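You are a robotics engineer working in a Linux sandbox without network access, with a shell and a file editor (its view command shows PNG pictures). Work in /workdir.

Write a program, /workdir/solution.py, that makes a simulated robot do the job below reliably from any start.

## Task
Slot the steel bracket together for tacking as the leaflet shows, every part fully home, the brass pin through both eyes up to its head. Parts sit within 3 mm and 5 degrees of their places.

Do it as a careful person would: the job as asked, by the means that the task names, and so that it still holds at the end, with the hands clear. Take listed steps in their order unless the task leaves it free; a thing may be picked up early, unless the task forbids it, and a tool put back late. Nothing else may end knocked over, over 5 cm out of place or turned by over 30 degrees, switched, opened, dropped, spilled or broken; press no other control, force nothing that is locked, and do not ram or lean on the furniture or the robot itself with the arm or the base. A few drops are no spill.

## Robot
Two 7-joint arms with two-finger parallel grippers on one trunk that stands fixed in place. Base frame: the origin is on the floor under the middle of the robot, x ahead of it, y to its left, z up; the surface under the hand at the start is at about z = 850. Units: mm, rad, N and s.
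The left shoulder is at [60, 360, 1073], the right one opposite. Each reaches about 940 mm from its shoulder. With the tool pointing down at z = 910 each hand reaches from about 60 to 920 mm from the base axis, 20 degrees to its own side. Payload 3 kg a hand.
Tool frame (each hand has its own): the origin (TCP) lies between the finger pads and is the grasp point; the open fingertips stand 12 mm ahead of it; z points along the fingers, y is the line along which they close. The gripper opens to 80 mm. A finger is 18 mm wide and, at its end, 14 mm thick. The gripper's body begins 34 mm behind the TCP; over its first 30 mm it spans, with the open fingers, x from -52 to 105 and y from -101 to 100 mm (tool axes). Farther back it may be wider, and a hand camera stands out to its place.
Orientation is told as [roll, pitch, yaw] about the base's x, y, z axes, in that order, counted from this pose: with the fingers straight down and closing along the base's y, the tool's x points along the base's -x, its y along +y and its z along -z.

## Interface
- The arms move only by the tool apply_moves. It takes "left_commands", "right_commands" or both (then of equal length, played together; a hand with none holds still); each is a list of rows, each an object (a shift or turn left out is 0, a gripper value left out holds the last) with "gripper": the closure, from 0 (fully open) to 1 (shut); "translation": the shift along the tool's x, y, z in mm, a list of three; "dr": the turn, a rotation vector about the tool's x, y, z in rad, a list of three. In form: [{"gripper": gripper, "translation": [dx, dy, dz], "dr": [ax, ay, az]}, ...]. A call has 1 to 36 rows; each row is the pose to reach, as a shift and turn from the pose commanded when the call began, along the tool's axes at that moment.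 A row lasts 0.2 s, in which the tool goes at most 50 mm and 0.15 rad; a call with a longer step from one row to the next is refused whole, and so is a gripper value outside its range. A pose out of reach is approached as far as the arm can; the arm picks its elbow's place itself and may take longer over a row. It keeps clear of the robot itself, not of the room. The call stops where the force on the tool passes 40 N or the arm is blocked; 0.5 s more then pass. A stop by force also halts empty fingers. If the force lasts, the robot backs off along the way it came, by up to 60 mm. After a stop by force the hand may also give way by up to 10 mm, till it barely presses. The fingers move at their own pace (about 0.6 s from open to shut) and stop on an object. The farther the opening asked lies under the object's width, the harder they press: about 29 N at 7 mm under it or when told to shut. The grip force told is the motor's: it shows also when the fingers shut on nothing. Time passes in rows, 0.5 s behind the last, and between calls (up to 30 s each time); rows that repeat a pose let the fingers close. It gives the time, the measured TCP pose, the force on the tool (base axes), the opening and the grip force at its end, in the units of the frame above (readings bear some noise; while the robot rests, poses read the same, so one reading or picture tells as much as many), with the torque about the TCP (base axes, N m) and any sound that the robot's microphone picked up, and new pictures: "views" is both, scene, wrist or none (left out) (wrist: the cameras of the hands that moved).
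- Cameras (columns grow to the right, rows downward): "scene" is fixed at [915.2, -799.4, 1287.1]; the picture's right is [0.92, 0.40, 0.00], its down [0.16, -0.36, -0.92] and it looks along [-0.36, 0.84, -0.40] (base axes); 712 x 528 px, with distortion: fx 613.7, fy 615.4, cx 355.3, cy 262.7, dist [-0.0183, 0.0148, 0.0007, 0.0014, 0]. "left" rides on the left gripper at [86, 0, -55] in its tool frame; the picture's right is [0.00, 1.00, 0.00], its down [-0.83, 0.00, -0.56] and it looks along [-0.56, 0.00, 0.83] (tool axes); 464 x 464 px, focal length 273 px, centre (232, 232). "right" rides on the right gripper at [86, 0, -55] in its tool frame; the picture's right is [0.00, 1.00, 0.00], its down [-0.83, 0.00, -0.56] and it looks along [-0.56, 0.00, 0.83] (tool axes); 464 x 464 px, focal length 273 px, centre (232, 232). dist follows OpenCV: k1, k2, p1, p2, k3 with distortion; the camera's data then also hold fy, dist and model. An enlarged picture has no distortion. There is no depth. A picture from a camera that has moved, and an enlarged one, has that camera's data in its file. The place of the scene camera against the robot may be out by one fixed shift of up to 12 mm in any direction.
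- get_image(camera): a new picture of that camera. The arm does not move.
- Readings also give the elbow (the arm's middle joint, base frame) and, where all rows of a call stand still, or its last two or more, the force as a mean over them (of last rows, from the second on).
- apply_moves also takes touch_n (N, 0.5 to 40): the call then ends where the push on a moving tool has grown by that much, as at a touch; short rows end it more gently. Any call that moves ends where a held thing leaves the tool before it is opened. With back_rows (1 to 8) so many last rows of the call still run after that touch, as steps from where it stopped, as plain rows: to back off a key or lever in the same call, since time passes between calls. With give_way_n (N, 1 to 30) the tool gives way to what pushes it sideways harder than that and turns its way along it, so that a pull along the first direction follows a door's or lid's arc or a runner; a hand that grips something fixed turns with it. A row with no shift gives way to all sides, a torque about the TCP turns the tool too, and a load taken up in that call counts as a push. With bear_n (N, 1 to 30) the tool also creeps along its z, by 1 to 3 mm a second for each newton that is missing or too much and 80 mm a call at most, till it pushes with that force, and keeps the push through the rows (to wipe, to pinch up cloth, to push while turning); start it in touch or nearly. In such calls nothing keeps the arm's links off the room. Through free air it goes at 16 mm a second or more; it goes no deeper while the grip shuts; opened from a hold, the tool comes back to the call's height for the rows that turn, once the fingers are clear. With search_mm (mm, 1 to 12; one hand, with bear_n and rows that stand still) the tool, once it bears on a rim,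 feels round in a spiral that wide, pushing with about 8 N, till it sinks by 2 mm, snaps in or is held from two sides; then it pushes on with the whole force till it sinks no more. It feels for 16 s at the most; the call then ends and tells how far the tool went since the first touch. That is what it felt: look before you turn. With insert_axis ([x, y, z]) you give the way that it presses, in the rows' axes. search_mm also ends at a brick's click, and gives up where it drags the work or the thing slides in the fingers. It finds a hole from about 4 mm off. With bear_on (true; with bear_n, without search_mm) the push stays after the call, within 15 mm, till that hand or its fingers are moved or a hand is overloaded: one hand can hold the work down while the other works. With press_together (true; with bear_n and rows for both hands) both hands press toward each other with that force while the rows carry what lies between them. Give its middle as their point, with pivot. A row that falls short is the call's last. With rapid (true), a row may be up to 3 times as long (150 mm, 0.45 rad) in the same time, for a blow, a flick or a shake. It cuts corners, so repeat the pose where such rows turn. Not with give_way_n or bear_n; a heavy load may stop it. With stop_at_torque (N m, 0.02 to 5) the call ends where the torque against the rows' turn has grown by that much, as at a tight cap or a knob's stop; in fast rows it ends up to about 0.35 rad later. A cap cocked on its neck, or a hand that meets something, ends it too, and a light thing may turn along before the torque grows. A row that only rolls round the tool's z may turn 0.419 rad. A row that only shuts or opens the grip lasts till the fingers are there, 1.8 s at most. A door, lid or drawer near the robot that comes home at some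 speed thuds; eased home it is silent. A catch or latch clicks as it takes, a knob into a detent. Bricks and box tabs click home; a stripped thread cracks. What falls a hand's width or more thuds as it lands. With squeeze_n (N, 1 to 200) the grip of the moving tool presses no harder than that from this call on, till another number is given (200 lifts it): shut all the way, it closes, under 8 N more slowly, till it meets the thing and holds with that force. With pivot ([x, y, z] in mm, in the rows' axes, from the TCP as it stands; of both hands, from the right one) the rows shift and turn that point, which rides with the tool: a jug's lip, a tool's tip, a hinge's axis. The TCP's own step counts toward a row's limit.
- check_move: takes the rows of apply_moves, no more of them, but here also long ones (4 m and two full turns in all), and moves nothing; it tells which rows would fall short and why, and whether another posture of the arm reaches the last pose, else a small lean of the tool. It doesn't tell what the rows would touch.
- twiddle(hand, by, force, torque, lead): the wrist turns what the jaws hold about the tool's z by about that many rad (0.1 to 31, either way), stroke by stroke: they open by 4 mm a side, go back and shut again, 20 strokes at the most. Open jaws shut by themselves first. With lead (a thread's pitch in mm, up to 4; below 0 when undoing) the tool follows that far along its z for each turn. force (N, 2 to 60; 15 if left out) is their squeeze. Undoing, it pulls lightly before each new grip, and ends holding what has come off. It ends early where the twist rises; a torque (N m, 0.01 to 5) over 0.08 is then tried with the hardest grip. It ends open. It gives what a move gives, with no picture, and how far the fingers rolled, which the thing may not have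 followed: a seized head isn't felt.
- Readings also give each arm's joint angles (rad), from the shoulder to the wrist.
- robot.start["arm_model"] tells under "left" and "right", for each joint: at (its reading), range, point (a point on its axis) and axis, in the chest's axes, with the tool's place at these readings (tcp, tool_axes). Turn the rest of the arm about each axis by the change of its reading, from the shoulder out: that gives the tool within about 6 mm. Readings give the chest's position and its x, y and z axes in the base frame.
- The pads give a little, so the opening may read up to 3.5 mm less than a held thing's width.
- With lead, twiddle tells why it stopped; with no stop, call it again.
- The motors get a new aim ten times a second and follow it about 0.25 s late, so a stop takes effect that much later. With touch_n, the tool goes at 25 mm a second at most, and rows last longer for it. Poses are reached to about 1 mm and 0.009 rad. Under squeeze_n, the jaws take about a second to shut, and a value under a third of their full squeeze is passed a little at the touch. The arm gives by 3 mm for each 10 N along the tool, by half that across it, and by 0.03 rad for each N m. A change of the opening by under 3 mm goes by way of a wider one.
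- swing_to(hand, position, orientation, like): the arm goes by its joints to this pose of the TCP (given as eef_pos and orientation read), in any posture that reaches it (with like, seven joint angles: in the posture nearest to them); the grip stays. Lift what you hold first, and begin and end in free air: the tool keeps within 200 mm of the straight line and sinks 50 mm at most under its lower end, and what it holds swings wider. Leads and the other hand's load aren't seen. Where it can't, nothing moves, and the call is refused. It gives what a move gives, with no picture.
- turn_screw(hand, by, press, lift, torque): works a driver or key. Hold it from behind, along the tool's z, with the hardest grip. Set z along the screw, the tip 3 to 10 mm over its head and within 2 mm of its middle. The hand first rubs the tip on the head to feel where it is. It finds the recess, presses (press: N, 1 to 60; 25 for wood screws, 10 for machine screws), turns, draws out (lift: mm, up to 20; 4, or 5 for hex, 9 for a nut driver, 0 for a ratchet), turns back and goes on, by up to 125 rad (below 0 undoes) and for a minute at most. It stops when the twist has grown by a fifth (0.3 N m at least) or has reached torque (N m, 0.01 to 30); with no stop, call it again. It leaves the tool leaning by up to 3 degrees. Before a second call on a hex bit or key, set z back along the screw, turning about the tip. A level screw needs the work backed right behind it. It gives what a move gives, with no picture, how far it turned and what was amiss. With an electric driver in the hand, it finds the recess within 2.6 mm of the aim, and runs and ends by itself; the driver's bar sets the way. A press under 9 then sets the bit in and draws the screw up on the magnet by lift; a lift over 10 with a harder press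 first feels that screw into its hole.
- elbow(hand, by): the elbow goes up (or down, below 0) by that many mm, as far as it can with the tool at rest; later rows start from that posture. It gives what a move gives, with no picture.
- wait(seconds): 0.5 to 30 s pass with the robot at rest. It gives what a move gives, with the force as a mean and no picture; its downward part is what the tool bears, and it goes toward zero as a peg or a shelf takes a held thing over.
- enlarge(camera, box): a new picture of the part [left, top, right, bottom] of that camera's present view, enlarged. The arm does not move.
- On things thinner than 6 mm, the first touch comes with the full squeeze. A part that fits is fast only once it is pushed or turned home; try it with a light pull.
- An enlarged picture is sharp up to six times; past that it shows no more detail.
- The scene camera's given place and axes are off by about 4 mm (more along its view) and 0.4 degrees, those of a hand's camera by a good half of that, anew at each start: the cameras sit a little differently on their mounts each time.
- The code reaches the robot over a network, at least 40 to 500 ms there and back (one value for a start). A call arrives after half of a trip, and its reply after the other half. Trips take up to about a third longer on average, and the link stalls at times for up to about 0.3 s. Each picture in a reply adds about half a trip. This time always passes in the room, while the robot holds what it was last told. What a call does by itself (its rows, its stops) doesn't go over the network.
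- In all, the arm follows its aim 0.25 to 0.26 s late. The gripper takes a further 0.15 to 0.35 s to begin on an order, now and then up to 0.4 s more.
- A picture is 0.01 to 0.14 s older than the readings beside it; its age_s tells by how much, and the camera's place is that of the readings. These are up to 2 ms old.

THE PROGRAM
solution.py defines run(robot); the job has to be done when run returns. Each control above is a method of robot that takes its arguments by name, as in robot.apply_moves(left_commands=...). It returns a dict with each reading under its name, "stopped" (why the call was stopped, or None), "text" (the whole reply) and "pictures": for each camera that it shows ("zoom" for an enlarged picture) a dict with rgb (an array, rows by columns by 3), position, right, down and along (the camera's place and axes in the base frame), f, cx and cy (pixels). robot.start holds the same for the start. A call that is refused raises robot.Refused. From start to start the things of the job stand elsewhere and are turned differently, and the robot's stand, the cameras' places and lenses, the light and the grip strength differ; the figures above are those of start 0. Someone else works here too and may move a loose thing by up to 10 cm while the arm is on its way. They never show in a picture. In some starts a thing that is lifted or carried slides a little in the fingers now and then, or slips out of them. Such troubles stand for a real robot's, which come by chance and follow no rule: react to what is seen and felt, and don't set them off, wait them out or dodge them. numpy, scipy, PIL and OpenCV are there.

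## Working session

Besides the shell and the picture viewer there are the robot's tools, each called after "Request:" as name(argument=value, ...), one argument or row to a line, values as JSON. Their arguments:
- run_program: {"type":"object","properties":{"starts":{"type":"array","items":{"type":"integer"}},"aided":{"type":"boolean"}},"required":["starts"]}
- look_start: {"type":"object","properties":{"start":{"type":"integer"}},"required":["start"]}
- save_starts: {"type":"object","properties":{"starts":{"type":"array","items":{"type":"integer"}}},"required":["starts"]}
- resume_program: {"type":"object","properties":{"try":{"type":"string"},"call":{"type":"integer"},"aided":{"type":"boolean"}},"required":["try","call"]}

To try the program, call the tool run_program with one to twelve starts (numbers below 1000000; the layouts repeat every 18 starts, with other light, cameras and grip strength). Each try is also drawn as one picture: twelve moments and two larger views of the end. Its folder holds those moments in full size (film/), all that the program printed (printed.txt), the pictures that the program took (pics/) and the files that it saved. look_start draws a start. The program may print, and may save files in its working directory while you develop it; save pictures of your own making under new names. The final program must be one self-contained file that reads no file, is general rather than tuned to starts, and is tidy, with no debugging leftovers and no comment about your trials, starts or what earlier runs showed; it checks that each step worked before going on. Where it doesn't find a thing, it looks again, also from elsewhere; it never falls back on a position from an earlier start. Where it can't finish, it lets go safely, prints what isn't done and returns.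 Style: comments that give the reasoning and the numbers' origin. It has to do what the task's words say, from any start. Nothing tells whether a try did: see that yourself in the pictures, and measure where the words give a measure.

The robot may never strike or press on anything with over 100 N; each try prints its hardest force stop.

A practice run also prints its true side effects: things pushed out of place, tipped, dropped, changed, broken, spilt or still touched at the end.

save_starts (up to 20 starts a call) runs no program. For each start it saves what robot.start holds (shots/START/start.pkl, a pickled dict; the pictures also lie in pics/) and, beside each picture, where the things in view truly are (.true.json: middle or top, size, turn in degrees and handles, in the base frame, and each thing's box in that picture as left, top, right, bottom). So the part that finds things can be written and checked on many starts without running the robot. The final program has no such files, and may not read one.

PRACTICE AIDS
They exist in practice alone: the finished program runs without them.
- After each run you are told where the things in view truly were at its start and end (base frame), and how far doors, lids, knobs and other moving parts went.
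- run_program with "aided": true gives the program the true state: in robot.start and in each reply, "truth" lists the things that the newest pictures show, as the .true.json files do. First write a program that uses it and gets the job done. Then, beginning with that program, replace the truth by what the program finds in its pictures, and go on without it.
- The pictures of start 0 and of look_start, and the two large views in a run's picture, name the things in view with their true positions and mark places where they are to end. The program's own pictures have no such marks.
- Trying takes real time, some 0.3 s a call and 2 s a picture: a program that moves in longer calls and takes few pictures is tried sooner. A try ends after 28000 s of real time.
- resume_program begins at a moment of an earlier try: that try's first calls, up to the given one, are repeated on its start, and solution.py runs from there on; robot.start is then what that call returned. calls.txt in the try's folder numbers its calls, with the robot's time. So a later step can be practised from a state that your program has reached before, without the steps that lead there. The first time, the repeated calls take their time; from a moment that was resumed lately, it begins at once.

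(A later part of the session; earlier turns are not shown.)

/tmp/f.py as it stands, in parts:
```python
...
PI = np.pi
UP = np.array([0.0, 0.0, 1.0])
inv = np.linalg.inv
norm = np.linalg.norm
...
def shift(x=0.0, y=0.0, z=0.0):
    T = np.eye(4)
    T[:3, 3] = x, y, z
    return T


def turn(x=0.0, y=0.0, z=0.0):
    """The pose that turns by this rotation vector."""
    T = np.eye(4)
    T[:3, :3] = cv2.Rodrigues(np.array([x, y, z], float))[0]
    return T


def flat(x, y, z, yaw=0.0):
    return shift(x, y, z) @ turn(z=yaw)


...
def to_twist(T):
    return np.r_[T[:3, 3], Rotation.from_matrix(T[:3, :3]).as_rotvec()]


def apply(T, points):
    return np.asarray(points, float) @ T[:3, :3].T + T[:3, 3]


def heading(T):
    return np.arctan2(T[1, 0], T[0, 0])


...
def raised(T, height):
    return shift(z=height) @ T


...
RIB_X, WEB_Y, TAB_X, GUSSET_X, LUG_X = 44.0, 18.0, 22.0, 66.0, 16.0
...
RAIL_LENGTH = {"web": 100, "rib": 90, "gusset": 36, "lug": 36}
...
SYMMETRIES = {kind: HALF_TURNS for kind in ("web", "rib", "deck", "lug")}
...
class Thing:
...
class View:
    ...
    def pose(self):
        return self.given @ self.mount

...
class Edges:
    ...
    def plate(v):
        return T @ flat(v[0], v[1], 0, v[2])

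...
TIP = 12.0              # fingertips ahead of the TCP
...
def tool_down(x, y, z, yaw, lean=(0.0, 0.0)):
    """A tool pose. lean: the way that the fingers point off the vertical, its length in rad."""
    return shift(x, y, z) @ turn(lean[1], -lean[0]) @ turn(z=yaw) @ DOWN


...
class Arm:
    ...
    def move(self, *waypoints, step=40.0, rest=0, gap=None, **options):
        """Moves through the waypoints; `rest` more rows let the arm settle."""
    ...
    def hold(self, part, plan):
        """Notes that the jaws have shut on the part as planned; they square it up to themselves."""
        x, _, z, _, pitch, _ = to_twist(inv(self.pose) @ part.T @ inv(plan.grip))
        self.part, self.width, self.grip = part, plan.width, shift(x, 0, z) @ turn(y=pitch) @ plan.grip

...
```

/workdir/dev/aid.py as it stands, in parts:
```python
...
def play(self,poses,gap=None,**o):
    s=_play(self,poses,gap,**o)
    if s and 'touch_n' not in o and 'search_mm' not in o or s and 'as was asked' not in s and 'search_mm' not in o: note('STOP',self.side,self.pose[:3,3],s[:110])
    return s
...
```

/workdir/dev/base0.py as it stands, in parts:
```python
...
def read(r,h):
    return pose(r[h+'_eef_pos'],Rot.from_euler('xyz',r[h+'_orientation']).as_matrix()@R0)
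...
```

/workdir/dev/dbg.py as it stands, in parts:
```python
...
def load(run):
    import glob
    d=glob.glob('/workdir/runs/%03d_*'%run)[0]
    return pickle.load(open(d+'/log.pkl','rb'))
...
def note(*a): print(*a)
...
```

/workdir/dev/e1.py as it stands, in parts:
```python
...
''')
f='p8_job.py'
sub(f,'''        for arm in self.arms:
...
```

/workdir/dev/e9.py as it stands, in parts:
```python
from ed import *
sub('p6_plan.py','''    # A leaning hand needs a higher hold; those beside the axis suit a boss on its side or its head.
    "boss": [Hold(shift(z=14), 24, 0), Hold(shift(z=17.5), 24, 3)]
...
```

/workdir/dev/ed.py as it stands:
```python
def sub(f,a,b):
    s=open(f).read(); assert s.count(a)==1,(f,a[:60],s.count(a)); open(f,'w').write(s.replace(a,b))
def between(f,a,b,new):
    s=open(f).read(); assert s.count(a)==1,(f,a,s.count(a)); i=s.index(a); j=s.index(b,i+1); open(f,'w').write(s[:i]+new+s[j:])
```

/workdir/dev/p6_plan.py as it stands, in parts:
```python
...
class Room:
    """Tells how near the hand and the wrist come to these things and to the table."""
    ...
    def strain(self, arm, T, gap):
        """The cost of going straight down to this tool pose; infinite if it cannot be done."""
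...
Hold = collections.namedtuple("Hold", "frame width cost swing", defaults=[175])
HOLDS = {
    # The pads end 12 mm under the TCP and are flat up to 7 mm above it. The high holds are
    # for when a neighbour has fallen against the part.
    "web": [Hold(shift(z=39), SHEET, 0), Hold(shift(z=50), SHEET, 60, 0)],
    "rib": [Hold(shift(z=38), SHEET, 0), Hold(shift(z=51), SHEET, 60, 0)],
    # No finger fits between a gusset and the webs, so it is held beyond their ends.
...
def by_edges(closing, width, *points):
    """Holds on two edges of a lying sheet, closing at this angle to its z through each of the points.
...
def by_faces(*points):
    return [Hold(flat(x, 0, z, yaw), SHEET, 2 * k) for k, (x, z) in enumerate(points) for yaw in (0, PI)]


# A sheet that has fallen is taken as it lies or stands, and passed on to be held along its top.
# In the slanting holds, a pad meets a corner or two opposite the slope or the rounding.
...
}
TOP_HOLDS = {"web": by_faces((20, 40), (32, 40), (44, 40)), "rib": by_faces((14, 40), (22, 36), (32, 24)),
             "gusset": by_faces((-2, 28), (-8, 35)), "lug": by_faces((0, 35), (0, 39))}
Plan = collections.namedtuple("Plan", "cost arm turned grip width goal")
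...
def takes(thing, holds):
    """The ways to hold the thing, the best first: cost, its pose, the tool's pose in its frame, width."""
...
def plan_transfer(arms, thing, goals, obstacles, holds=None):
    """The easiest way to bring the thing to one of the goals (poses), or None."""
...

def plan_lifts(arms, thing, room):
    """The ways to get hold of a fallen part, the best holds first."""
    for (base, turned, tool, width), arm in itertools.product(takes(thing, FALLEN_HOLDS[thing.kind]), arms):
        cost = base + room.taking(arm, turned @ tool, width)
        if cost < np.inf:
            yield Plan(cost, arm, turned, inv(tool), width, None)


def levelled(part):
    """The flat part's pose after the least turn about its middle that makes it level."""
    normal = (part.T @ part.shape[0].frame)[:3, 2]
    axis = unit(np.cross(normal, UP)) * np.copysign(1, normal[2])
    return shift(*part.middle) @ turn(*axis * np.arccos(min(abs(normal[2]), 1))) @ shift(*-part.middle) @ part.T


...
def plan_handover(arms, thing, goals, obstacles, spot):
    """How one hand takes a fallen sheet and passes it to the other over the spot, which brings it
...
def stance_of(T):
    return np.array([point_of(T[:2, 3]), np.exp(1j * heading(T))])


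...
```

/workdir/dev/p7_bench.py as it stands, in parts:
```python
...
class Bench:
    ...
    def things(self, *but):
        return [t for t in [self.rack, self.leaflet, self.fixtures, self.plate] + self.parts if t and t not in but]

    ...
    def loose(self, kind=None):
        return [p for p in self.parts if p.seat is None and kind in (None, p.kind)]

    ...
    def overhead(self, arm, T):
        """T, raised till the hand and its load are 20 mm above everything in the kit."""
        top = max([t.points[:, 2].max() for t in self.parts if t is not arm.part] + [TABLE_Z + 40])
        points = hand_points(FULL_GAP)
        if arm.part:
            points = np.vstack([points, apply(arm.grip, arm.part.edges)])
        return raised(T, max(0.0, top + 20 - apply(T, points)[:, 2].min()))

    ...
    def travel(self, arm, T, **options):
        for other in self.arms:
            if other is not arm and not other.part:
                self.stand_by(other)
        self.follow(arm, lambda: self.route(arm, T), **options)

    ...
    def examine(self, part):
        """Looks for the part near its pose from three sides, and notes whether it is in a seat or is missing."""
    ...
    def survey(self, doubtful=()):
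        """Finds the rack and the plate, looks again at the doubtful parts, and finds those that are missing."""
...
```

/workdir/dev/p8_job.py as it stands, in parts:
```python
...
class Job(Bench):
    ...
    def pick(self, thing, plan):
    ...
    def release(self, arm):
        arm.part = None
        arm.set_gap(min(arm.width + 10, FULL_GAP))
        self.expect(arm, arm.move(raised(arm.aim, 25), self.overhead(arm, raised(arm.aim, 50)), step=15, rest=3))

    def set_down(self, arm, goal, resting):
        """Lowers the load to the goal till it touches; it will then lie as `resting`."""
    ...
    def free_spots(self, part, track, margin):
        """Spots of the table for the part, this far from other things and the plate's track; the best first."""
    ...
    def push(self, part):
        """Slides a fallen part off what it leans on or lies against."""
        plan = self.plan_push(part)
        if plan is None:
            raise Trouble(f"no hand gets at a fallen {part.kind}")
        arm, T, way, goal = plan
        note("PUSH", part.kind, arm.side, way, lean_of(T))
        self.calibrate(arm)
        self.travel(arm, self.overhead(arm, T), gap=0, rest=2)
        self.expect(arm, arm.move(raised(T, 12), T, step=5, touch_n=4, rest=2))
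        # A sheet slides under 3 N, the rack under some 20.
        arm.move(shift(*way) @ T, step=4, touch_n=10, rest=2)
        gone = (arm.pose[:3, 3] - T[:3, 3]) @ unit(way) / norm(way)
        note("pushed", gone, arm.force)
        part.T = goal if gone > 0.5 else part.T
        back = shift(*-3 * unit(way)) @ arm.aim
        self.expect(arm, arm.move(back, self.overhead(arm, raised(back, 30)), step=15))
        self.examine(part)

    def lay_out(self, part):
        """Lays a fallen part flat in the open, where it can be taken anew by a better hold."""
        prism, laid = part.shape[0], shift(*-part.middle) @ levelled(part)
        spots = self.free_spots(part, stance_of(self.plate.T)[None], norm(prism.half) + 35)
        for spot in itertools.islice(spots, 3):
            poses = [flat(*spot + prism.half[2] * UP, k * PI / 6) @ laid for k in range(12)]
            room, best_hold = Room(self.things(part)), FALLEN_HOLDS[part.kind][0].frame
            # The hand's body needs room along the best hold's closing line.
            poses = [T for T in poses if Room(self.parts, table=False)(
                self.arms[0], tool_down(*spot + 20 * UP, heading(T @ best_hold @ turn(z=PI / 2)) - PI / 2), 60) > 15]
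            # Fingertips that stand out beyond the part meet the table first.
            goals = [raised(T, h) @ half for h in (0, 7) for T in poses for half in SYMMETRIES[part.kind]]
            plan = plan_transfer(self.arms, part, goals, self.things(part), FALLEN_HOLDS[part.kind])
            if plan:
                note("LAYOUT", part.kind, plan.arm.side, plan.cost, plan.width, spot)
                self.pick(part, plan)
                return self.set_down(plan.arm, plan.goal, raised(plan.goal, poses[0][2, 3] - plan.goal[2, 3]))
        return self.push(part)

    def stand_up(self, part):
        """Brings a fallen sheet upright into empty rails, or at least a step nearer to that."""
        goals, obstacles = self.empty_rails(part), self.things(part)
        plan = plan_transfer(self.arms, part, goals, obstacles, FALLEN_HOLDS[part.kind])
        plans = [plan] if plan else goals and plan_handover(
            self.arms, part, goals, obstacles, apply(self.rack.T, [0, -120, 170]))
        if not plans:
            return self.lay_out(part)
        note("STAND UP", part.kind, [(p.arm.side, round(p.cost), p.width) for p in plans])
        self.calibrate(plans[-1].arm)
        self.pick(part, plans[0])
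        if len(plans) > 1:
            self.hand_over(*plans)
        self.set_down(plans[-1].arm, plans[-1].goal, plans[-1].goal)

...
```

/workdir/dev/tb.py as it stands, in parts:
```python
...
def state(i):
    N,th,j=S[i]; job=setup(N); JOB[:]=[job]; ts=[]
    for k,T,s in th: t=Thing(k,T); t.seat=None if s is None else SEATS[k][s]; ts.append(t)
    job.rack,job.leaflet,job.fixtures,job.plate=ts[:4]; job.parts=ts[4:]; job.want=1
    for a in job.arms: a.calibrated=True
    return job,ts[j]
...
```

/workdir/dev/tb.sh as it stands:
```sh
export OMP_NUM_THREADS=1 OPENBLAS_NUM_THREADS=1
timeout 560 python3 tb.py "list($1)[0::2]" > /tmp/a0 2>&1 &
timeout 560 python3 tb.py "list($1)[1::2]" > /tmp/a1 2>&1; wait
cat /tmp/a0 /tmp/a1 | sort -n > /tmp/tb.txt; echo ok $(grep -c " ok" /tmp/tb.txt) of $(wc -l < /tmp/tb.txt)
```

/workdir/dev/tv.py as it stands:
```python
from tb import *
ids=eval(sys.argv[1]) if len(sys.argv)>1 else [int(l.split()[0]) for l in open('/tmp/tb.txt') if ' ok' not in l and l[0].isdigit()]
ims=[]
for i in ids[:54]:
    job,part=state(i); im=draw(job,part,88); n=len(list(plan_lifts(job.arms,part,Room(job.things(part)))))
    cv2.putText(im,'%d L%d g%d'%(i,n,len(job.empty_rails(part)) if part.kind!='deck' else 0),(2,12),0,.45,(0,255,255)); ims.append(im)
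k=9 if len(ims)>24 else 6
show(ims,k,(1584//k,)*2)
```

```bash
cd /workdir/dev; cat > e10.py <<'E'
from ed import *
s=open('p6_plan.py').read()
a=s.index('# A sheet that has fallen is taken'); b=s.index('TOP_HOLDS = ')
s=s[:a]+'''# A sheet that has fallen is taken as it lies or stands, and passed on to be held along its top. The
# plain holds leave room for that; after the others it may have to be laid down and taken anew.
PLAIN_HOLDS = {"web": by_edges(0, 50, (0, 25)), "rib": by_edges(0, 50, (0, 25)), "deck": HOLDS["deck"],
               "gusset": by_edges(PI / 2, 40, (1, 9)), "lug": by_edges(PI / 2, 40, (0, 11))}
# In the slanting holds, one pad meets the corners opposite the gusset's slope or the lug's rounding.
OTHER_HOLDS = {
    "web": by_edges(0, 65, (TAB_X, 25), (12, 25), (32, 25)) + by_edges(0, 50, (42, 25))
    + by_faces((20, 40), (20, 10), (48, 38), (48, 12)),
    "rib": by_edges(0, 50, (8, 25), (18, 25), (26, 25)) + by_faces((0, 38), (0, 12), (38, 12), (22, 38)),
    "gusset": by_edges(PI / 2, 40, (1, 18), (1, 0)) + by_edges(0, 51.5, (-7, 18.25), (-13, 18.25))
    + by_edges(0.793, 40.8, (-2.1, 12), (-6.3, 16.3)) + by_faces((-8, 32), (-8, 6), (10, 8)),
    "lug": by_edges(PI / 2, 40, (0, 22), (0, 1)) + by_edges(0, 51.5, (0, 18.25)) + by_edges(0.58, 51, (-1.2, 18.2))
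    + by_faces((0, 34), (0, 4), (10, 14)),
    "deck": [Hold(shift(x, 0, z), 56, z + 6) for x in (-30, 30) for z in (7, 13.5, 15.5)],
}
FALLEN_HOLDS = {kind: holds + [hold._replace(cost=hold.cost + 4) for hold in OTHER_HOLDS[kind]]
                for kind, holds in PLAIN_HOLDS.items()}
'''+s[b:]
open('p6_plan.py','w').write(s)
sub('p6_plan.py','def plan_lifts(arms, thing, room):','def plan_lifts(arms, thing, room, holds=FALLEN_HOLDS):')
sub('p6_plan.py','itertools.product(takes(thing, FALLEN_HOLDS[thing.kind]), arms)','itertools.product(takes(thing, holds[thing.kind]), arms)')
s=open('p8_job.py').read()
a=s.index('    def lay_out'); b=s.index('    def stand_up')
s=s[:a]+'''    def lay_out(self, part):
        """Lays a fallen part flat in the open, for a plain hold. Where no hold gets it, it is pushed."""
        prism, laid, room = part.shape[0], shift(*-part.middle) @ levelled(part), Room(self.things(part))

        def ease(T):
            lifts = plan_lifts(self.arms, Thing(part.kind, T), room, PLAIN_HOLDS)
            return min((plan.cost for plan in itertools.islice(lifts, 4)), default=np.inf)
        spots = self.free_spots(part, stance_of(self.plate.T)[None], norm(prism.half) + 35)
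        for spot in itertools.islice(spots, 3 * any(plan_lifts(self.arms, part, room))):
            poses = sorted((flat(*spot + prism.half[2] * UP, k * PI / 6) @ laid for k in range(12)), key=ease)[:4]
            # Fingertips that stand out beyond the part meet the table first.
            goals = [raised(T, h) @ half for h in (0, 7) for T in poses for half in SYMMETRIES[part.kind]]
            plan = plan_transfer(self.arms, part, goals, self.things(part), FALLEN_HOLDS[part.kind])
            if plan:
                note("LAYOUT", part.kind, plan.arm.side, plan.cost, plan.width, spot)
                self.pick(part, plan)
                return self.set_down(plan.arm, plan.goal, raised(plan.goal, poses[0][2, 3] - plan.goal[2, 3]))
        return self.push(part)

'''+s[b:]
open('p8_job.py','w').write(s)
E
python3 e10.py; cat > k4.py <<'E'
from dbg import *
for k in RAIL_LENGTH:
    seen=set(); E=Thing(k,np.eye(4)).edges
    for h in FALLEN_HOLDS[k]:
        if h.swing or abs(abs(h.frame[1,2])-1)>1e-6: continue
        p=apply(inv(h.frame),E); p=p[np.abs(p[:,0])<9]; key=(round(h.frame[0,3],1),round(h.frame[2,3],1),h.width)
        if key not in seen: seen.add(key); print(k,[float(v) for v in key],p[:,1].min().round(1),p[:,1].max().round(1),[ (float(q.min().round()),float(q.max().round())) for q in (p[p[:,1]<p[:,1].min()+.3,0],p[p[:,1]>p[:,1].max()-.3,0])])
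E
python3 k4.py;  grep -v " ok" /tmp/tb.txt | cut -d' ' -f1 | tr '\n' ',' > /tmp/hard2; time CPU=60 sh tb.sh "[$(cat /tmp/hard2)38,58]"; cat /tmp/tb.txt | sed 's/no hand gets at a fa//' | paste - - -; python3 tv.py "[$(cat /tmp/hard2)]"
```

```text
web [0.0, 25.0, 50.0] -25.0 25.0 [(-8.0, 8.0), (-7.0, 7.0)]
web [22.0, 25.0, 65.0] -32.5 32.5 [(-6.0, 6.0), (-6.0, 6.0)]
web [12.0, 25.0, 65.0] -32.5 32.5 [(4.0, 9.0), (4.0, 9.0)]
web [32.0, 25.0, 65.0] -32.5 32.5 [(-9.0, -4.0), (-9.0, -4.0)]
web [42.0, 25.0, 50.0] -25.0 25.0 [(-9.0, 8.0), (-7.0, 7.0)]
rib [0.0, 25.0, 50.0] -25.0 25.0 [(-7.0, 7.0), (-8.0, 8.0)]
rib [8.0, 25.0, 50.0] -25.0 25.0 [(-7.0, 7.0), (-8.0, 5.0)]
rib [18.0, 25.0, 50.0] -25.0 25.0 [(-7.0, 7.0), (-8.0, 8.0)]
rib [26.0, 25.0, 50.0] -25.0 25.0 [(-7.0, 2.0), (-3.0, 8.0)]
gusset [1.0, 9.0, 40.0] -20.0 20.0 [(-9.0, 8.0), (-8.0, 9.0)]
gusset [1.0, 18.0, 40.0] -20.0 20.0 [(0.0, 7.0), (-7.0, 9.0)]
gusset [1.0, 0.0, 40.0] -20.0 20.0 [(-9.0, 0.0), (-7.0, -0.0)]
gusset [-7.0, 18.2, 51.5] -25.8 25.8 [(-7.0, 2.0), (-2.0, 8.0)]
gusset [-13.0, 18.2, 51.5] -25.8 25.8 [(-6.0, 8.0), (4.0, 8.0)]
gusset [-2.1, 12.0, 40.8] -20.4 20.5 [(-8.0, 7.0), (-3.0, -3.0)]
gusset [-6.3, 16.3, 40.8] -20.4 20.5 [(-8.0, 8.0), (3.0, 3.0)]
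lug [0.0, 11.0, 40.0] -20.0 20.0 [(-8.0, 8.0), (-8.0, 8.0)]
lug [0.0, 22.0, 40.0] -20.0 20.0 [(-5.0, 7.0), (-5.0, 9.0)]
lug [0.0, 1.0, 40.0] -20.0 20.0 [(-8.0, 1.0), (-8.0, 1.0)]
lug [0.0, 18.2, 51.5] -25.8 25.8 [(-3.0, 3.0), (-8.0, 8.0)]
lug [-1.2, 18.2, 51.0] -25.5 25.5 [(-5.0, -1.0), (-6.0, 8.0)]
ok 12 of 19
1 web z11 t0 PS ok 4s	3 rib z23 t12 i FAIL  2s	4 rib z13 t15 PS ok 4s
15 gusset z14 t35 PLiS ok 9s	22 rib z13 t4 PS ok 5s	31 web z11 t0 PS ok 6s
38 lug z3 t0 iLL FAIL cpu 60s	40 web z21 t12 i FAIL  2s	44 rib z18 t37 P FAIL  4s
46 gusset z7 t11 PS ok 5s	52 rib z40 t56 PiiS ok 5s	58 lug z17 t27 iLLL FAIL cpu 60s
72 rib z9 t7 PS ok 4s	73 rib z24 t44 PiS ok 5s	74 rib z9 t14 PPPPP FAIL cpu 60s
75 gusset z3 t0 PP FAIL  8s	83 rib z14 t4 PiS ok 4s	86 gusset z11 t0 PLS ok 12s
104 rib z7 t9 PS ok 4s		
real	2m32.942s
user	4m21.035s
sys	0m0.212s
```

View /workdir/pics/v.png

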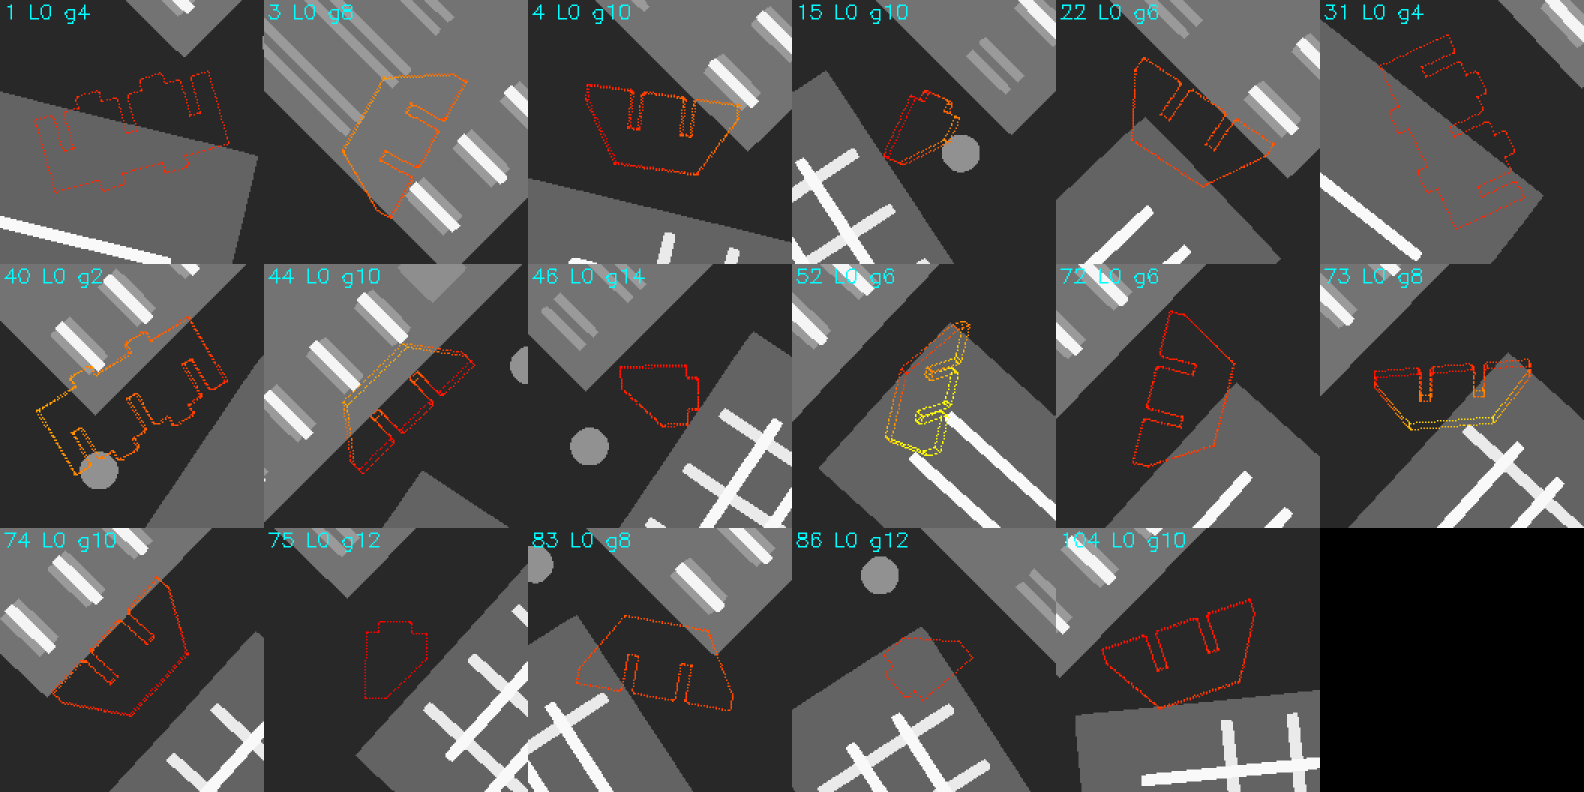

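```bash
cd /workdir/dev; cat mk.sh aid.py rec.py exp1.py inj.py cfg.py
```

```text
cd /workdir/dev; cat p[0-9]_*.py rec.py "$@" > ../solution.py; python3 -m py_compile ../solution.py
# ---- development only
import time as _time,traceback as _tb
_sweep=Job.sweep
def sweep(self,r):
    TAG[0]='survey'; p=_sweep(self,r); TAG[0]=''; return p
Job.sweep=sweep
T0=_time.time(); REAL=3000
_mind=Job.mind_time
def mind(self):
    if _time.time()-T0>REAL: raise Stuck('real time')
    _mind(self)
Job.mind_time=mind
_assemble=Job.assemble
def assemble(self):
    JOB[:]=[self]
    try: _assemble(self)
    except Exception: note('FAILED',_tb.format_exc()[-600:]); raise
Job.assemble=assemble
_play=Arm.play
def play(self,poses,gap=None,**o):
    s=_play(self,poses,gap,**o)
    if s and 'touch_n' not in o and 'search_mm' not in o or s and 'as was asked' not in s and 'search_mm' not in o: note('STOP',self.side,self.pose[:3,3],s[:110])
    return s
Arm.play=play
_run=run
def run(robot):
    try: _run(Proxy(robot))
    finally:
        print([n[:60] for n in NOTES if ('SETBACK' in n and 'not where' not in n) or 'DROPPED' in n or 'survey:' in n or 'INJECT' in n][:7], 'setbacks', sum('SETBACK' in n for n in NOTES))
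        save_log(); print('real',round(_time.time()-T0),'cpu',round(_time.process_time()))
# ---- development only: records every picture
import pickle as _pk
LOG=[]; TAG=['']; JOB=[]; LAST=[None]; NOTES=[]
def _fmt(v):
    if isinstance(v,np.ndarray): return np.array2string(v,max_line_width=200,formatter={'float_kind':lambda x:('%.3f'%x if abs(x)<.1 else '%.1f'%x)})
    if isinstance(v,(float,np.floating)): return '%.2f'%v
    return str(v)
def note(*a):
    NOTES.append(f'[{len(LOG)-1}] '+' '.join(map(_fmt,a)))
class Proxy:
    def __init__(s,r): s._r=r
    def __getattr__(s,n):
        v=getattr(s._r,n)
        if not callable(v) or isinstance(v,type): return v
        def f(**k):
            LAST[0]=v(**k); return LAST[0]
        return f
CENTRE={'web':(0,0,25),'rib':(0,0,25),'gusset':(1,0,18.25),'lug':(0,0,18.25),'deck':(0,0,4),'boss':(0,0,3.25),'pin':(13.5,0,0),'plate':(0,0,-4)}
_old_picture=Arm.picture
def _picture(self,points=None):
    p=_old_picture(self,points)
    g=p.given; p.index=len(LOG)
    tr=(LAST[0] or {}).get('truth'); tr=tr['things'] if isinstance(tr,dict) else tr
    LOG.append(dict(rgb=p.rgb,position=g[:3,3],right=g[:3,0],down=g[:3,1],along=g[:3,2],f=p.f,cx=p.centre[0],cy=p.centre[1],T=self.pose,gap=self.gap,cam=self.side,tag=TAG[0],mount=self.mount.copy(),bias=self.bias.copy(),keys=list(LAST[0] or ()),
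        things=[(t.kind,t.T.copy(),t is self.part) for t in JOB[0].things()] if JOB else [],truth=tr,time=(LAST[0] or {}).get('time_s')))
    if tr and self.part:
        c=apply(self.part.T,CENTRE[self.part.kind]); ts=[t for t in tr if self.part.kind in t['name']]
        if ts:
            t=min(ts,key=lambda t:norm(c-t['centre'])); e=(np.array(t['centre'])-c)@self.pose[:3,:3]
            if norm(e[[0,2]])>1.5 or (t['tilt']>1 and self.part.kind!='pin'): note('   TRUE in tool frame',e,'tilt',t['tilt'])
    return p
Arm.picture=_picture
def save_log():
    open('notes.txt','w').write('\n'.join(NOTES)+'\n'); _pk.dump(LOG,open('log.pkl','wb'))
# ---- development only: look under the deck
def assemble(self):
    JOB[:]=[self]; self.survey()
    deck=self.loose('deck')[0]
    plan=plan_transfer(self.arms,deck,[raised(deck.T,0)],self.things(deck))
    self.pick(deck,plan); arm=plan.arm
    T=self.rack.T@shift(185,20,-12)
    goal=min([T@h for h in (turn(),turn(z=PI/2),turn(z=-PI/2))][1:],key=lambda G:-min(arm.posture(G@inv(arm.grip))[2:]))
    self.travel(arm,self.overhead(arm,arm.drawn_in(raised(self.rack.T@shift(-45,-100,100)@inv(arm.grip),0))),rest=2)
    for p in ((-45,105),(70,147)):
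        pt=apply(self.rack.T,[*p,5])
        for tw in (-1,0.3,1.5,2.8):
            V=self.viewpoint(arm,pt,np.sign(arm.mid_twist)*tw,200)
            if V is not None: TAG[0]='rack'; self.look(arm,V)
    self.set_down(arm,deck.origin,deck.origin)
Job.assemble=assemble
# ---- development only: injected drops
_pick=Job.pick; INJ=dict(n=0,rng=None,done=set()); SETBACKS=14
def pick(self,thing,plan):
    _pick(self,thing,plan); arm=plan.arm
    if INJ['rng'] is None: INJ['rng']=np.random.default_rng(int(abs(arm.robot.start['right_eef_pos'][0]*10+arm.robot.start['right_wrist_force'][0]*100))+SEED)
    rng=INJ['rng']
    if id(thing) in INJ['done'] or INJ['n']>=NDROP or plan.goal is None or rng.random()>PDROP.get(thing.kind,0) or (thing.kind,len(self.seated(thing.kind))) in INJ['done']: return
    INJ['done']|={id(thing),(thing.kind,len(self.seated(thing.kind)))}; INJ['n']+=1
    if rng.random()<PCARRY:
        s=rng.uniform(.2,1); end=self.overhead(arm,plan.goal@inv(arm.grip)); a,b=arm.coordinates(arm.aim),arm.coordinates(end); c=a+s*(b-a); arm.move(tool_down(*c[:4],c[4:])); how='carry %.2f'%s
    else:
        d=rng.choice([-1,1])*rng.uniform(2,6); arm.move(arm.aim@shift(0,d,0)); how='rack %.1f'%d
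    if arm.gap>arm.width-4: arm.set_gap(min(80,arm.width+6)); arm.set_gap(0)
    note('INJECT',thing.kind,how); self.expect(arm,None)
Job.pick=pick
_examine=Job.examine
def examine(self,part):
    _examine(self,part)
    ts=[t for t in LOG[-1]['truth'] or [] if part.kind in t['name']]; known=[apply(p.T,CENTRE[p.kind]) for p in self.parts if p is not part]
    ts=[t for t in ts if min(norm(k-t['centre']) for k in known)>5]; c=apply(part.T,CENTRE[part.kind])
    if ts: t=min(ts,key=lambda t:norm(c-t['centre'])); note('   TRUTH',part in self.parts,'err',c-t['centre'],'h%.0f t%d'%(t['centre'][2]-850,t['tilt']),'mine t%.0f'%np.degrees(np.arccos(np.clip(part.T[2,2],-1,1))))
Job.examine=examine
_survey=Job.survey
def survey(self,*a):
    if LOG and LOG[-1]['time'] and LOG[-1]['time']>TMAX: raise RuntimeError('time')
    return _survey(self,*a)
Job.survey=survey
_install=Job.install
def install(self,kind):
    if LOG[-1]['time'] and LOG[-1]['time']>TMAX or kind==STOPAT: raise RuntimeError('stop')
    return _install(self,kind)
Job.install=install
_insert=Job.insert
def insert(self,arm,*a):
    key=('unwind',arm.side)
    if key not in INJ['done'] and arm.part.kind in UNW:
        INJ['done'].add(key); self.unwind(arm); note('INJECT unwound',arm.side,arm.pose[:3,3],arm.joints)
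    return _insert(self,arm,*a)
Job.insert=insert
SEED=3; NDROP=3; PDROP=dict(web=.15,rib=.15,gusset=.3,deck=.5,lug=.4,pin=.6); PCARRY=.3; TMAX=2400; STOPAT=None; UNW=('rib','boss')
```

```bash
cd /workdir/dev; cat > exp2.py <<'E'
# ---- development only: press and drag
def drag(self,arm,part,way,spin,force,off=0):
    n=(part.T@part.shape[0].frame)[:3,2]; n=n*np.sign(n[2]); c=apply(part.T,{'gusset':(-2,0,16),'rib':(0,0,24),'lug':(0,0,18),'web':(0,0,20)}[part.kind])+3*n
    room=Room(self.things(part)); opts=[]
    for yaw in np.arange(24)*PI/12:
        R=tool_down(0,0,0,yaw); T=shift(*c+(TIP+17*np.sqrt(1-n[2]**2)/n[2])*UP)@R; E=shift(*way)@T@turn(z=-spin)
        opts.append((room.strain(arm,T,0)+room.strain(arm,E,0),yaw,T,E))
    cost,yaw,T,E=min(opts,key=lambda o:o[:2])
    if cost==np.inf: return print('no room')
    self.travel(arm,self.overhead(arm,T),gap=0,rest=2); before=part.T.copy(); m=part.middle
    arm.move(raised(T,12),raised(T,-12),step=4,touch_n=3); z0=arm.pose[2,3]-T[2,3]
    arm.play([arm.aim]*4,bear_n=force); f0=arm.force.copy()
    s=arm.move(shift(*way)@arm.aim@turn(z=-spin),step=5,bear_n=force); f1=arm.force.copy(); z1=arm.pose[2,3]-T[2,3]
    arm.move(raised(arm.aim,20),self.overhead(arm,raised(arm.aim,60)),step=15)
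    part.T=shift(*way+c)@turn(z=spin)@shift(*-c)@part.T; want=part.middle; self.examine(part)
    print(part.kind,'slope %.2f'%np.arccos(n[2]),'F',force,'way',way.round(),'spin',spin,'| err',(part.middle-want).round(),'turned',to_twist(part.T@inv(before))[3:].round(2),part in self.parts,'z %.1f %.1f'%(z0,z1),f0.round(),f1.round(),s and s[:40])
def assemble(self):
    JOB[:]=[self]; self.survey(); arm=self.arms[0]
    k=int(abs(arm.robot.start['right_eef_pos'][0]*10))
    for kind,(x,y) in ((['gusset','lug'][k%2],(0,-290)),(['rib','web'][k%2],(-40,-185))):
        part=self.loose(kind)[0]; spot=apply(self.rack.T,[x,y,38])
        plan=plan_transfer([arm],part,[raised(part.T,0)],self.things(part)); self.pick(part,plan)
        G=shift(*spot)@turn(z=heading(self.rack.T))@turn(x=-.55)@shift(z=-25)
        G=min([G@s for s in SYMMETRIES[kind]],key=lambda G:norm(G[:3,:3]-part.T[:3,:3]))
        self.travel(arm,raised(G,45 if kind in('rib','web') else 20)@inv(arm.grip),rest=2); self.release(arm); part.T=raised(G,-35); self.examine(part)
        X,Y=self.rack.T[:3,0],self.rack.T[:3,1]
        if kind in('gusset','lug'):
            drag(self,arm,part,-60*Y,0,6); drag(self,arm,part,60*X,.8,12)
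        else:
            drag(self,arm,part,-60*Y,0,10); drag(self,arm,part,-20*Y,.8,10); drag(self,arm,part,30*X,-.8,20)
    raise RuntimeError('experiment')
Job.assemble=assemble
E
sh mk.sh aid.py exp2.py; python3 - <<'E'
import pickle
for n in (0,1,2,3,4,5,15,17):
    s=pickle.load(open(f'/workdir/shots/{n}/start.pkl','rb')); print(n,int(abs(s['right_eef_pos'][0]*10))%2,end='; ')
E
```

```text
0 0; 1 0; 2 0; 3 0; 4 1; 5 0; 15 1; 17 1; 
```

Request:
run_program(
  starts=[4,5,15,17],
  aided=true,
)

```text
start 4: the program ran to its end; ended at 446 s after 116 calls; force stops 2, the hardest at 40 N; side effects: none; picture: runs/029_start4/film.png
truly, at the start (base frame, mm): slotted foot plate middle [775.0, -192.0, 854.0], turned 59.0 degrees; long web middle [541.0, 32.0, 894.0], turned -45.0 degrees; toe gusset middle [630.0, -57.0, 888.0], turned -45.0 degrees; eye lug middle [693.0, 7.0, 888.0], turned -45.0 degrees; bolt boss middle [850.0, -4.0, 861.0], turned 153.0 degrees; long web middle [573.0, 64.0, 894.0], turned -45.0 degrees; toe gusset middle [662.0, -25.0, 888.0], turned -45.0 degrees; eye lug middle [725.0, 39.0, 888.0], turned -45.0 degrees; bolt boss middle [684.0, -114.0, 861.0], turned 102.0 degrees; cross rib middle [605.0, 96.0, 887.0], turned -45.0 degrees; cross rib middle [636.0, 127.0, 887.0], turned -45.0 degrees; cross rib middle [668.0, 159.0, 887.0], turned -45.0 degrees; slotted deck middle [718.0, 209.0, 876.0], turned -45.0 degrees; brass lining pin middle [830.0, 156.0, 872.0], turned 45.0 degrees; plate rack board middle [675.0, 103.0, 862.0], turned -45.0 degrees; clamp screw middle [972.0, -300.0, 948.0], turned to -240.0 degrees (shut -1440.0, open 1440.0)
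truly, at the end (base frame, mm): slotted foot plate middle [775.0, -192.0, 854.0], turned 59.0 degrees; long web middle [503.0, -16.0, 853.0], turned -46.0 degrees; toe gusset middle [630.0, -57.0, 888.0], turned -45.0 degrees; eye lug middle [462.0, -192.0, 853.0], turned -6.0 degrees; bolt boss middle [850.0, -4.0, 861.0], turned 153.0 degrees; long web middle [573.0, 64.0, 894.0], turned -45.0 degrees; toe gusset middle [662.0, -25.0, 888.0], turned -45.0 degrees; eye lug middle [725.0, 39.0, 888.0], turned -45.0 degrees; bolt boss middle [684.0, -114.0, 861.0], turned 102.0 degrees; cross rib middle [605.0, 96.0, 887.0], turned -45.0 degrees; cross rib middle [636.0, 127.0, 887.0], turned -45.0 degrees; cross rib middle [668.0, 159.0, 887.0], turned -45.0 degrees; slotted deck middle [718.0, 209.0, 876.0], turned -45.0 degrees; brass lining pin middle [830.0, 156.0, 872.0], turned 45.0 degrees
truly, parts that move: clamp screw turns from -1440 (shut) to 1440 (open) degrees: -240 at the start, -240 to -240 on the way, -240 at the end; clamp pad slides from -7 (shut) to 7 (open) mm: -1.2 at the start, -1.2 to -1.2 on the way, -1.2 at the end
lug slope 0.02 F 6 way [-42. -42.   0.] spin 0 | err [19. 16. -0.] turned [0.03 0.02 0.01] True z -0.7 -1.2 [-2. -1.  6.] [2. 2. 6.] None
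lug slope 0.02 F 12 way [ 42. -42.   0.] spin 0.8 | err [0. 2. 0.] turned [-0.03 -0.02  0.81] True z -1.0 -1.1 [-3. -2. 11.] [-3.  3. 12.] None
web slope 0.44 F 10 way [-42. -42.   0.] spin 0 | err [ 21.  22. -13.] turned [-0.32  0.32  0.  ] True z -1.7 -19.9 [-3. -3. 10.] [4. 6. 8.] the arm fell short
web slope 0.01 F 10 way [-14. -14.   0.] spin 0.8 | err [18. 12. -0.] turned [-0.01 -0.    0.  ] True z -0.9 -1.4 [-3. -3. 10.] [1. 7. 8.] None
web slope 0.01 F 20 way [ 21. -21.   0.] spin -0.8 | err [-20.  25.   0.] turned [ 0.02 -0.01 -0.01] True z -1.0 -0.9 [-4. -4. 17.] [-1. -1.  2.] stopped in row 5 (right hand): the force
Stopped: experiment. Not done: web, web, rib, rib, rib, gusset, gusset, boss, boss, deck, lug, lug, pin.
[] setbacks 0
real 555 cpu 123

start 5: the program ran to its end; ended at 181 s after 58 calls; force stops 1, the hardest at 40 N; side effects: none; picture: runs/029_start5/film.png
truly, at the start (base frame, mm): slotted foot plate middle [773.0, -119.0, 854.0], turned 123.0 degrees; long web middle [482.0, 13.0, 894.0], turned -45.0 degrees; toe gusset middle [570.0, -76.0, 888.0], turned -45.0 degrees; eye lug middle [634.0, -12.0, 888.0], turned -45.0 degrees; bolt boss middle [713.0, -63.0, 869.0], turned 6.0 degrees; long web middle [513.0, 45.0, 894.0], turned -45.0 degrees; toe gusset middle [602.0, -45.0, 888.0], turned -45.0 degrees; eye lug middle [665.0, 20.0, 888.0], turned -45.0 degrees; bolt boss middle [851.0, 28.0, 861.0], turned 146.0 degrees; cross rib middle [545.0, 76.0, 887.0], turned -45.0 degrees; cross rib middle [577.0, 108.0, 887.0], turned -45.0 degrees; cross rib middle [609.0, 140.0, 887.0], turned -45.0 degrees; slotted deck middle [659.0, 189.0, 876.0], turned -45.0 degrees; brass lining pin middle [771.0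, 137.0, 872.0], turned 45.0 degrees; plate rack board middle [616.0, 83.0, 862.0], turned -45.0 degrees; clamp screw middle [902.0, -300.0, 948.0], turned to -240.0 degrees (shut -1440.0, open 1440.0)
truly, at the end (base frame, mm): slotted foot plate middle [773.0, -119.0, 854.0], turned 123.0 degrees; long web middle [482.0, 13.0, 894.0], turned -45.0 degrees; toe gusset middle [364.0, -121.0, 853.0], turned -74.0 degrees; eye lug middle [634.0, -12.0, 888.0], turned -45.0 degrees; bolt boss middle [713.0, -63.0, 869.0], turned 6.0 degrees; long web middle [513.0, 45.0, 894.0], turned -45.0 degrees; toe gusset middle [602.0, -45.0, 888.0], turned -45.0 degrees; eye lug middle [665.0, 20.0, 888.0], turned -45.0 degrees; bolt boss middle [851.0, 28.0, 861.0], turned 146.0 degrees; cross rib middle [545.0, 76.0, 887.0], turned -45.0 degrees; cross rib middle [577.0, 108.0, 887.0], turned -45.0 degrees; cross rib middle [609.0, 140.0, 887.0], turned -45.0 degrees; slotted deck middle [659.0, 189.0, 876.0], turned -45.0 degrees; brass lining pin middle [771.0, 137.0, 872.0], turned 45.0 degrees
truly, parts that move: clamp screw turns from -1440 (shut) to 1440 (open) degrees: -240 at the start, -240 to -240 on the way, -240 at the end; clamp pad slides from -7 (shut) to 7 (open) mm: -1.2 at the start, -1.2 to -1.2 on the way, -1.2 at the end; clamp arm slides from -20 (shut) to 60 (open) mm: 0.5 at the start, 0.5 to 0.5 on the way, 0.5 at the end
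no room
Stopped: list.remove(x): x not in list. Not done: web, web, rib, rib, rib, gusset, gusset, boss, boss, deck, lug, lug, pin.
[] setbacks 0
real 191 cpu 44

start 15: the program ran to its end; ended at 224 s after 66 calls; force stops 0; side effects: none; picture: runs/029_start15/film.png
truly, at the start (base frame, mm): slotted foot plate middle [817.0, -142.0, 854.0], turned -36.0 degrees; long web middle [400.0, -39.0, 894.0], turned -45.0 degrees; toe gusset middle [489.0, -128.0, 888.0], turned -45.0 degrees; eye lug middle [552.0, -64.0, 888.0], turned -45.0 degrees; bolt boss middle [585.0, -221.0, 861.0], turned -132.0 degrees; long web middle [431.0, -7.0, 894.0], turned -45.0 degrees; toe gusset middle [520.0, -96.0, 888.0], turned -45.0 degrees; eye lug middle [583.0, -32.0, 888.0], turned -45.0 degrees; bolt boss middle [759.0, 11.0, 861.0], turned -80.0 degrees; cross rib middle [463.0, 25.0, 887.0], turned -45.0 degrees; cross rib middle [495.0, 57.0, 887.0], turned -45.0 degrees; cross rib middle [527.0, 88.0, 887.0], turned -45.0 degrees; slotted deck middle [576.0, 138.0, 876.0], turned -45.0 degrees; brass lining pin middle [688.0, 85.0, 872.0], turned 45.0 degrees; plate rack board middle [534.0, 32.0, 862.0], turned -45.0 degrees; clamp screw middle [831.0, -371.0, 948.0], turned to -240.0 degrees (shut -1440.0, open 1440.0)
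truly, at the end (base frame, mm): slotted foot plate middle [817.0, -142.0, 854.0], turned -36.0 degrees; long web middle [326.0, -120.0, 853.0], turned -48.0 degrees; toe gusset middle [489.0, -128.0, 888.0], turned -45.0 degrees; eye lug middle [292.0, -151.0, 870.0], turned -125.0 degrees; bolt boss middle [585.0, -221.0, 861.0], turned -132.0 degrees; long web middle [431.0, -7.0, 894.0], turned -45.0 degrees; toe gusset middle [520.0, -96.0, 888.0], turned -45.0 degrees; eye lug middle [583.0, -32.0, 888.0], turned -45.0 degrees; bolt boss middle [759.0, 11.0, 861.0], turned -80.0 degrees; cross rib middle [463.0, 25.0, 887.0], turned -45.0 degrees; cross rib middle [495.0, 57.0, 887.0], turned -45.0 degrees; cross rib middle [527.0, 88.0, 887.0], turned -45.0 degrees; slotted deck middle [576.0, 138.0, 876.0], turned -45.0 degrees; brass lining pin middle [688.0, 85.0, 872.0], turned 45.0 degrees
truly, parts that move: clamp screw turns from -1440 (shut) to 1440 (open) degrees: -240 at the start, -240 to -240 on the way, -240 at the end; clamp pad slides from -7 (shut) to 7 (open) mm: -1.2 at the start, -1.2 to -1.2 on the way, -1.2 at the end; clamp arm slides from -20 (shut) to 60 (open) mm: 0.5 at the start, 0.5 to 0.5 on the way, 0.5 at the end
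no room
no room
no room
web slope 1.02 F 10 way [-14. -14.   0.] spin 0.8 | err [-31. -37. -12.] turned [-1.1  -1.04  2.7 ] False z -11.9 -40.8 [ 0.  0. -0.] [-0.  8. 11.] the arm fell short
no room
Stopped: experiment. Not done: web, web, rib, rib, rib, gusset, gusset, boss, boss, deck, lug, lug, pin.
[] setbacks 0
real 249 cpu 62

start 17: the program ran to its end; ended at 420 s after 112 calls; force stops 4, the hardest at 47 N; side effects: none; picture: runs/029_start17/film.png
truly, at the start (base frame, mm): slotted foot plate middle [814.0, 102.0, 854.0], turned 64.0 degrees; long web middle [504.0, -108.0, 894.0], turned 0.0 degrees; toe gusset middle [630.0, -108.0, 888.0], turned 0.0 degrees; eye lug middle [629.0, -18.0, 888.0], turned 0.0 degrees; bolt boss middle [718.0, 226.0, 861.0], turned -88.0 degrees; long web middle [504.0, -63.0, 894.0], turned 0.0 degrees; toe gusset middle [630.0, -63.0, 888.0], turned 0.0 degrees; eye lug middle [629.0, 27.0, 888.0], turned 0.0 degrees; bolt boss middle [686.0, -77.0, 861.0], turned 51.0 degrees; cross rib middle [504.0, -18.0, 887.0], turned 0.0 degrees; cross rib middle [504.0, 27.0, 887.0], turned 0.0 degrees; cross rib middle [504.0, 72.0, 887.0], turned 0.0 degrees; slotted deck middle [504.0, 142.0, 876.0], turned 0.0 degrees; brass lining pin middle [621.0, 184.0, 872.0], turned 90.0 degrees; bracket leaflet middle [730.0, 350.0, 983.0], turned 0.0 degrees; plate rack board middle [549.0, 37.0, 862.0], turned 0.0 degrees
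truly, at the end (base frame, mm): slotted foot plate middle [814.0, 102.0, 854.0], turned 64.0 degrees; long web middle [512.0, -176.0, 853.0], turned 0.0 degrees; toe gusset middle [630.0, -108.0, 888.0], turned 0.0 degrees; eye lug middle [557.0, -333.0, 853.0], turned 2.0 degrees; bolt boss middle [718.0, 226.0, 861.0], turned -88.0 degrees; long web middle [504.0, -63.0, 894.0], turned 0.0 degrees; toe gusset middle [630.0, -63.0, 888.0], turned 0.0 degrees; eye lug middle [629.0, 27.0, 888.0], turned 0.0 degrees; bolt boss middle [686.0, -77.0, 861.0], turned 51.0 degrees; cross rib middle [504.0, -18.0, 887.0], turned 0.0 degrees; cross rib middle [504.0, 27.0, 887.0], turned 0.0 degrees; cross rib middle [504.0, 72.0, 887.0], turned 0.0 degrees; slotted deck middle [504.0, 142.0, 876.0], turned 0.0 degrees; brass lining pin middle [621.0, 184.0, 872.0], turned 90.0 degrees; teaching monitor middle [315.0, 627.0, 1219.0], turned to 0.0 degrees (shut -8.0, open 3.0); bracket leaflet middle [730.0, 350.0, 983.0], turned 0.0 degrees
truly, parts that move: teaching monitor turns from -8 (shut) to 3 (open) degrees: 0 at the start, 0 to 0 on the way, 0 at the end; clamp screw turns from -1440 (shut) to 1440 (open) degrees: -240 at the start, -240 to -240 on the way, -240 at the end
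lug slope 0.01 F 6 way [  0. -60.   0.] spin 0 | err [ 2. 20. -0.] turned [0.01 0.   0.  ] True z -0.7 -0.4 [-2. -0.  6.] [-0. -0.  1.] stopped in row 13 (right hand): the forc
lug slope 0.02 F 12 way [60.  0.  0.] spin 0.8 | err [0. 0. 0.] turned [0.  0.  0.8] False z -0.4 -0.5 [-2.  0. 11.] [ 0. -0.  1.] stopped in row 4 (right hand): the force
web slope 0.52 F 10 way [  0. -60.   0.] spin 0 | err [  2.  17. -15.] turned [-0.52 -0.   -0.  ] True z -2.6 -22.9 [-3. -2.  9.] [-2.  3. 12.] the arm fell short
web slope 0.00 F 10 way [  0. -20.   0.] spin 0.8 | err [ 4. 21.  0.] turned [ 0.01 -0.    0.  ] True z -1.0 -0.3 [-4.  0.  9.] [-0. -1.  0.] stopped in row 4 (right hand): the force
web slope 0.01 F 20 way [30.  0.  0.] spin -0.8 | err [-33.   3.  -0.] turned [-0.    0.01 -0.01] True z -1.2 -1.1 [-6. -3. 18.] [-2.  1.  8.] stopped in row 3 (right hand): the force
Stopped: experiment. Not done: web, web, rib, rib, rib, gusset, gusset, boss, boss, deck, lug, lug, pin.
[] setbacks 0
real 543 cpu 124
```

```bash
cd /workdir/dev; cat > k5.py <<'E'
from tb import *
for i in (38,58):
    job,part=state(i); t0=time.time(); job.lay_out(part); print(NOTES[-3:],time.time()-t0)
    room=Room(job.things(part)); print(part.middle,[(p.arm.side[0],round(p.cost),p.width) for p in itertools.islice(plan_lifts(job.arms,part,room),30)])
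# which holds allow a handover at all
for kind in ('lug','gusset','rib','web'):
    T=flat(560,-100,900,0)@turn(x=PI/2); th=Thing(kind,T); goals=[flat(560,0,869,a) for a in (0,PI/2,PI,-PI/2)]; out=[]
    for k,h in enumerate(FALLEN_HOLDS[kind]):
        if h.swing or k%64 not in(0,10,11,12,13,14): continue
        def one(arms,thing,room):
            for base,turned,tool,width in takes(Thing(kind,T),[h])+takes(Thing(kind,T@turn(z=PI)),[h]):
                yield Plan(base,arms[0],turned,inv(tool),width,None); return
        dbg.plan_lifts=one; out.append(('|' if k%64==0 else '')+'01'[bool(plan_handover(job.arms,th,goals,[],np.array([540,0,1032.])))])
    print(kind,''.join(out),flush=True)
E
time python3 k5.py
```

```text
['LAYOUT lug right 19.35 51.50 [ 650. -170.  850.]', 'gripped lug 50.50 [-0.  0.  0. -0.  0.  0.] [-0.8  0.5  0.6]', 'set down lug [-0. -9.  0. -0.  0.  0.]'] 0.7574055194854736
[ 650. -170.  853.] [('r', 16, 40), ('r', 16, 40), ('r', 15, 40), ('r', 15, 40), ('r', 20, 40), ('r', 20, 40), ('r', 20, 51.5), ('r', 20, 51.5), ('r', 20, 51.5), ('r', 20, 51.5), ('r', 20, 51), ('r', 21, 51), ('r', 20, 51), ('r', 20, 51), ('r', 19, 40), ('r', 19, 40), ('r', 22, 40), ('r', 22, 40), ('r', 19, 51.5), ('r', 19, 51.5), ('r', 19, 51.5), ('r', 19, 51.5), ('r', 19, 51), ('r', 20, 51), ('r', 19, 51), ('r', 19, 51), ('r', 21, 40), ('r', 21, 40), ('r', 33, 40), ('r', 33, 40)]
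['LAYOUT lug right 38.54 51 [ 550. -280.  850.]', 'gripped lug 50 [ 0.  0.  0.  0. -0. -0.] [0.7 1.1 0.6]', 'set down lug [ 0.  9.  0. -0.  0. -0.]'] 0.9552068710327148
[ 550. -280.  853.] [('r', 16, 40), ('r', 16, 40), ('r', 15, 40), ('r', 15, 40), ('r', 20, 40), ('r', 20, 40), ('r', 20, 51.5), ('r', 20, 51.5), ('r', 20, 51.5), ('r', 20, 51.5), ('r', 20, 51), ('r', 20, 51), ('r', 20, 51), ('r', 21, 51), ('r', 19, 40), ('r', 19, 40), ('r', 22, 40), ('r', 22, 40), ('r', 19, 51.5), ('r', 19, 51.5), ('r', 19, 51.5), ('r', 19, 51.5), ('r', 19, 51), ('r', 19, 51), ('r', 19, 51), ('r', 20, 51), ('r', 21, 40), ('r', 21, 40), ('r', 33, 40), ('r', 33, 40)]
lug |000000|000000|000000|000000|000000
gusset |110100|000000|110100|000000|000000|110000|000000
rib |111111|111101|110101|110101
web |111111|111101|111111|111101|111101
real	0m41.036s
user	0m40.918s
sys	0m0.126s
```

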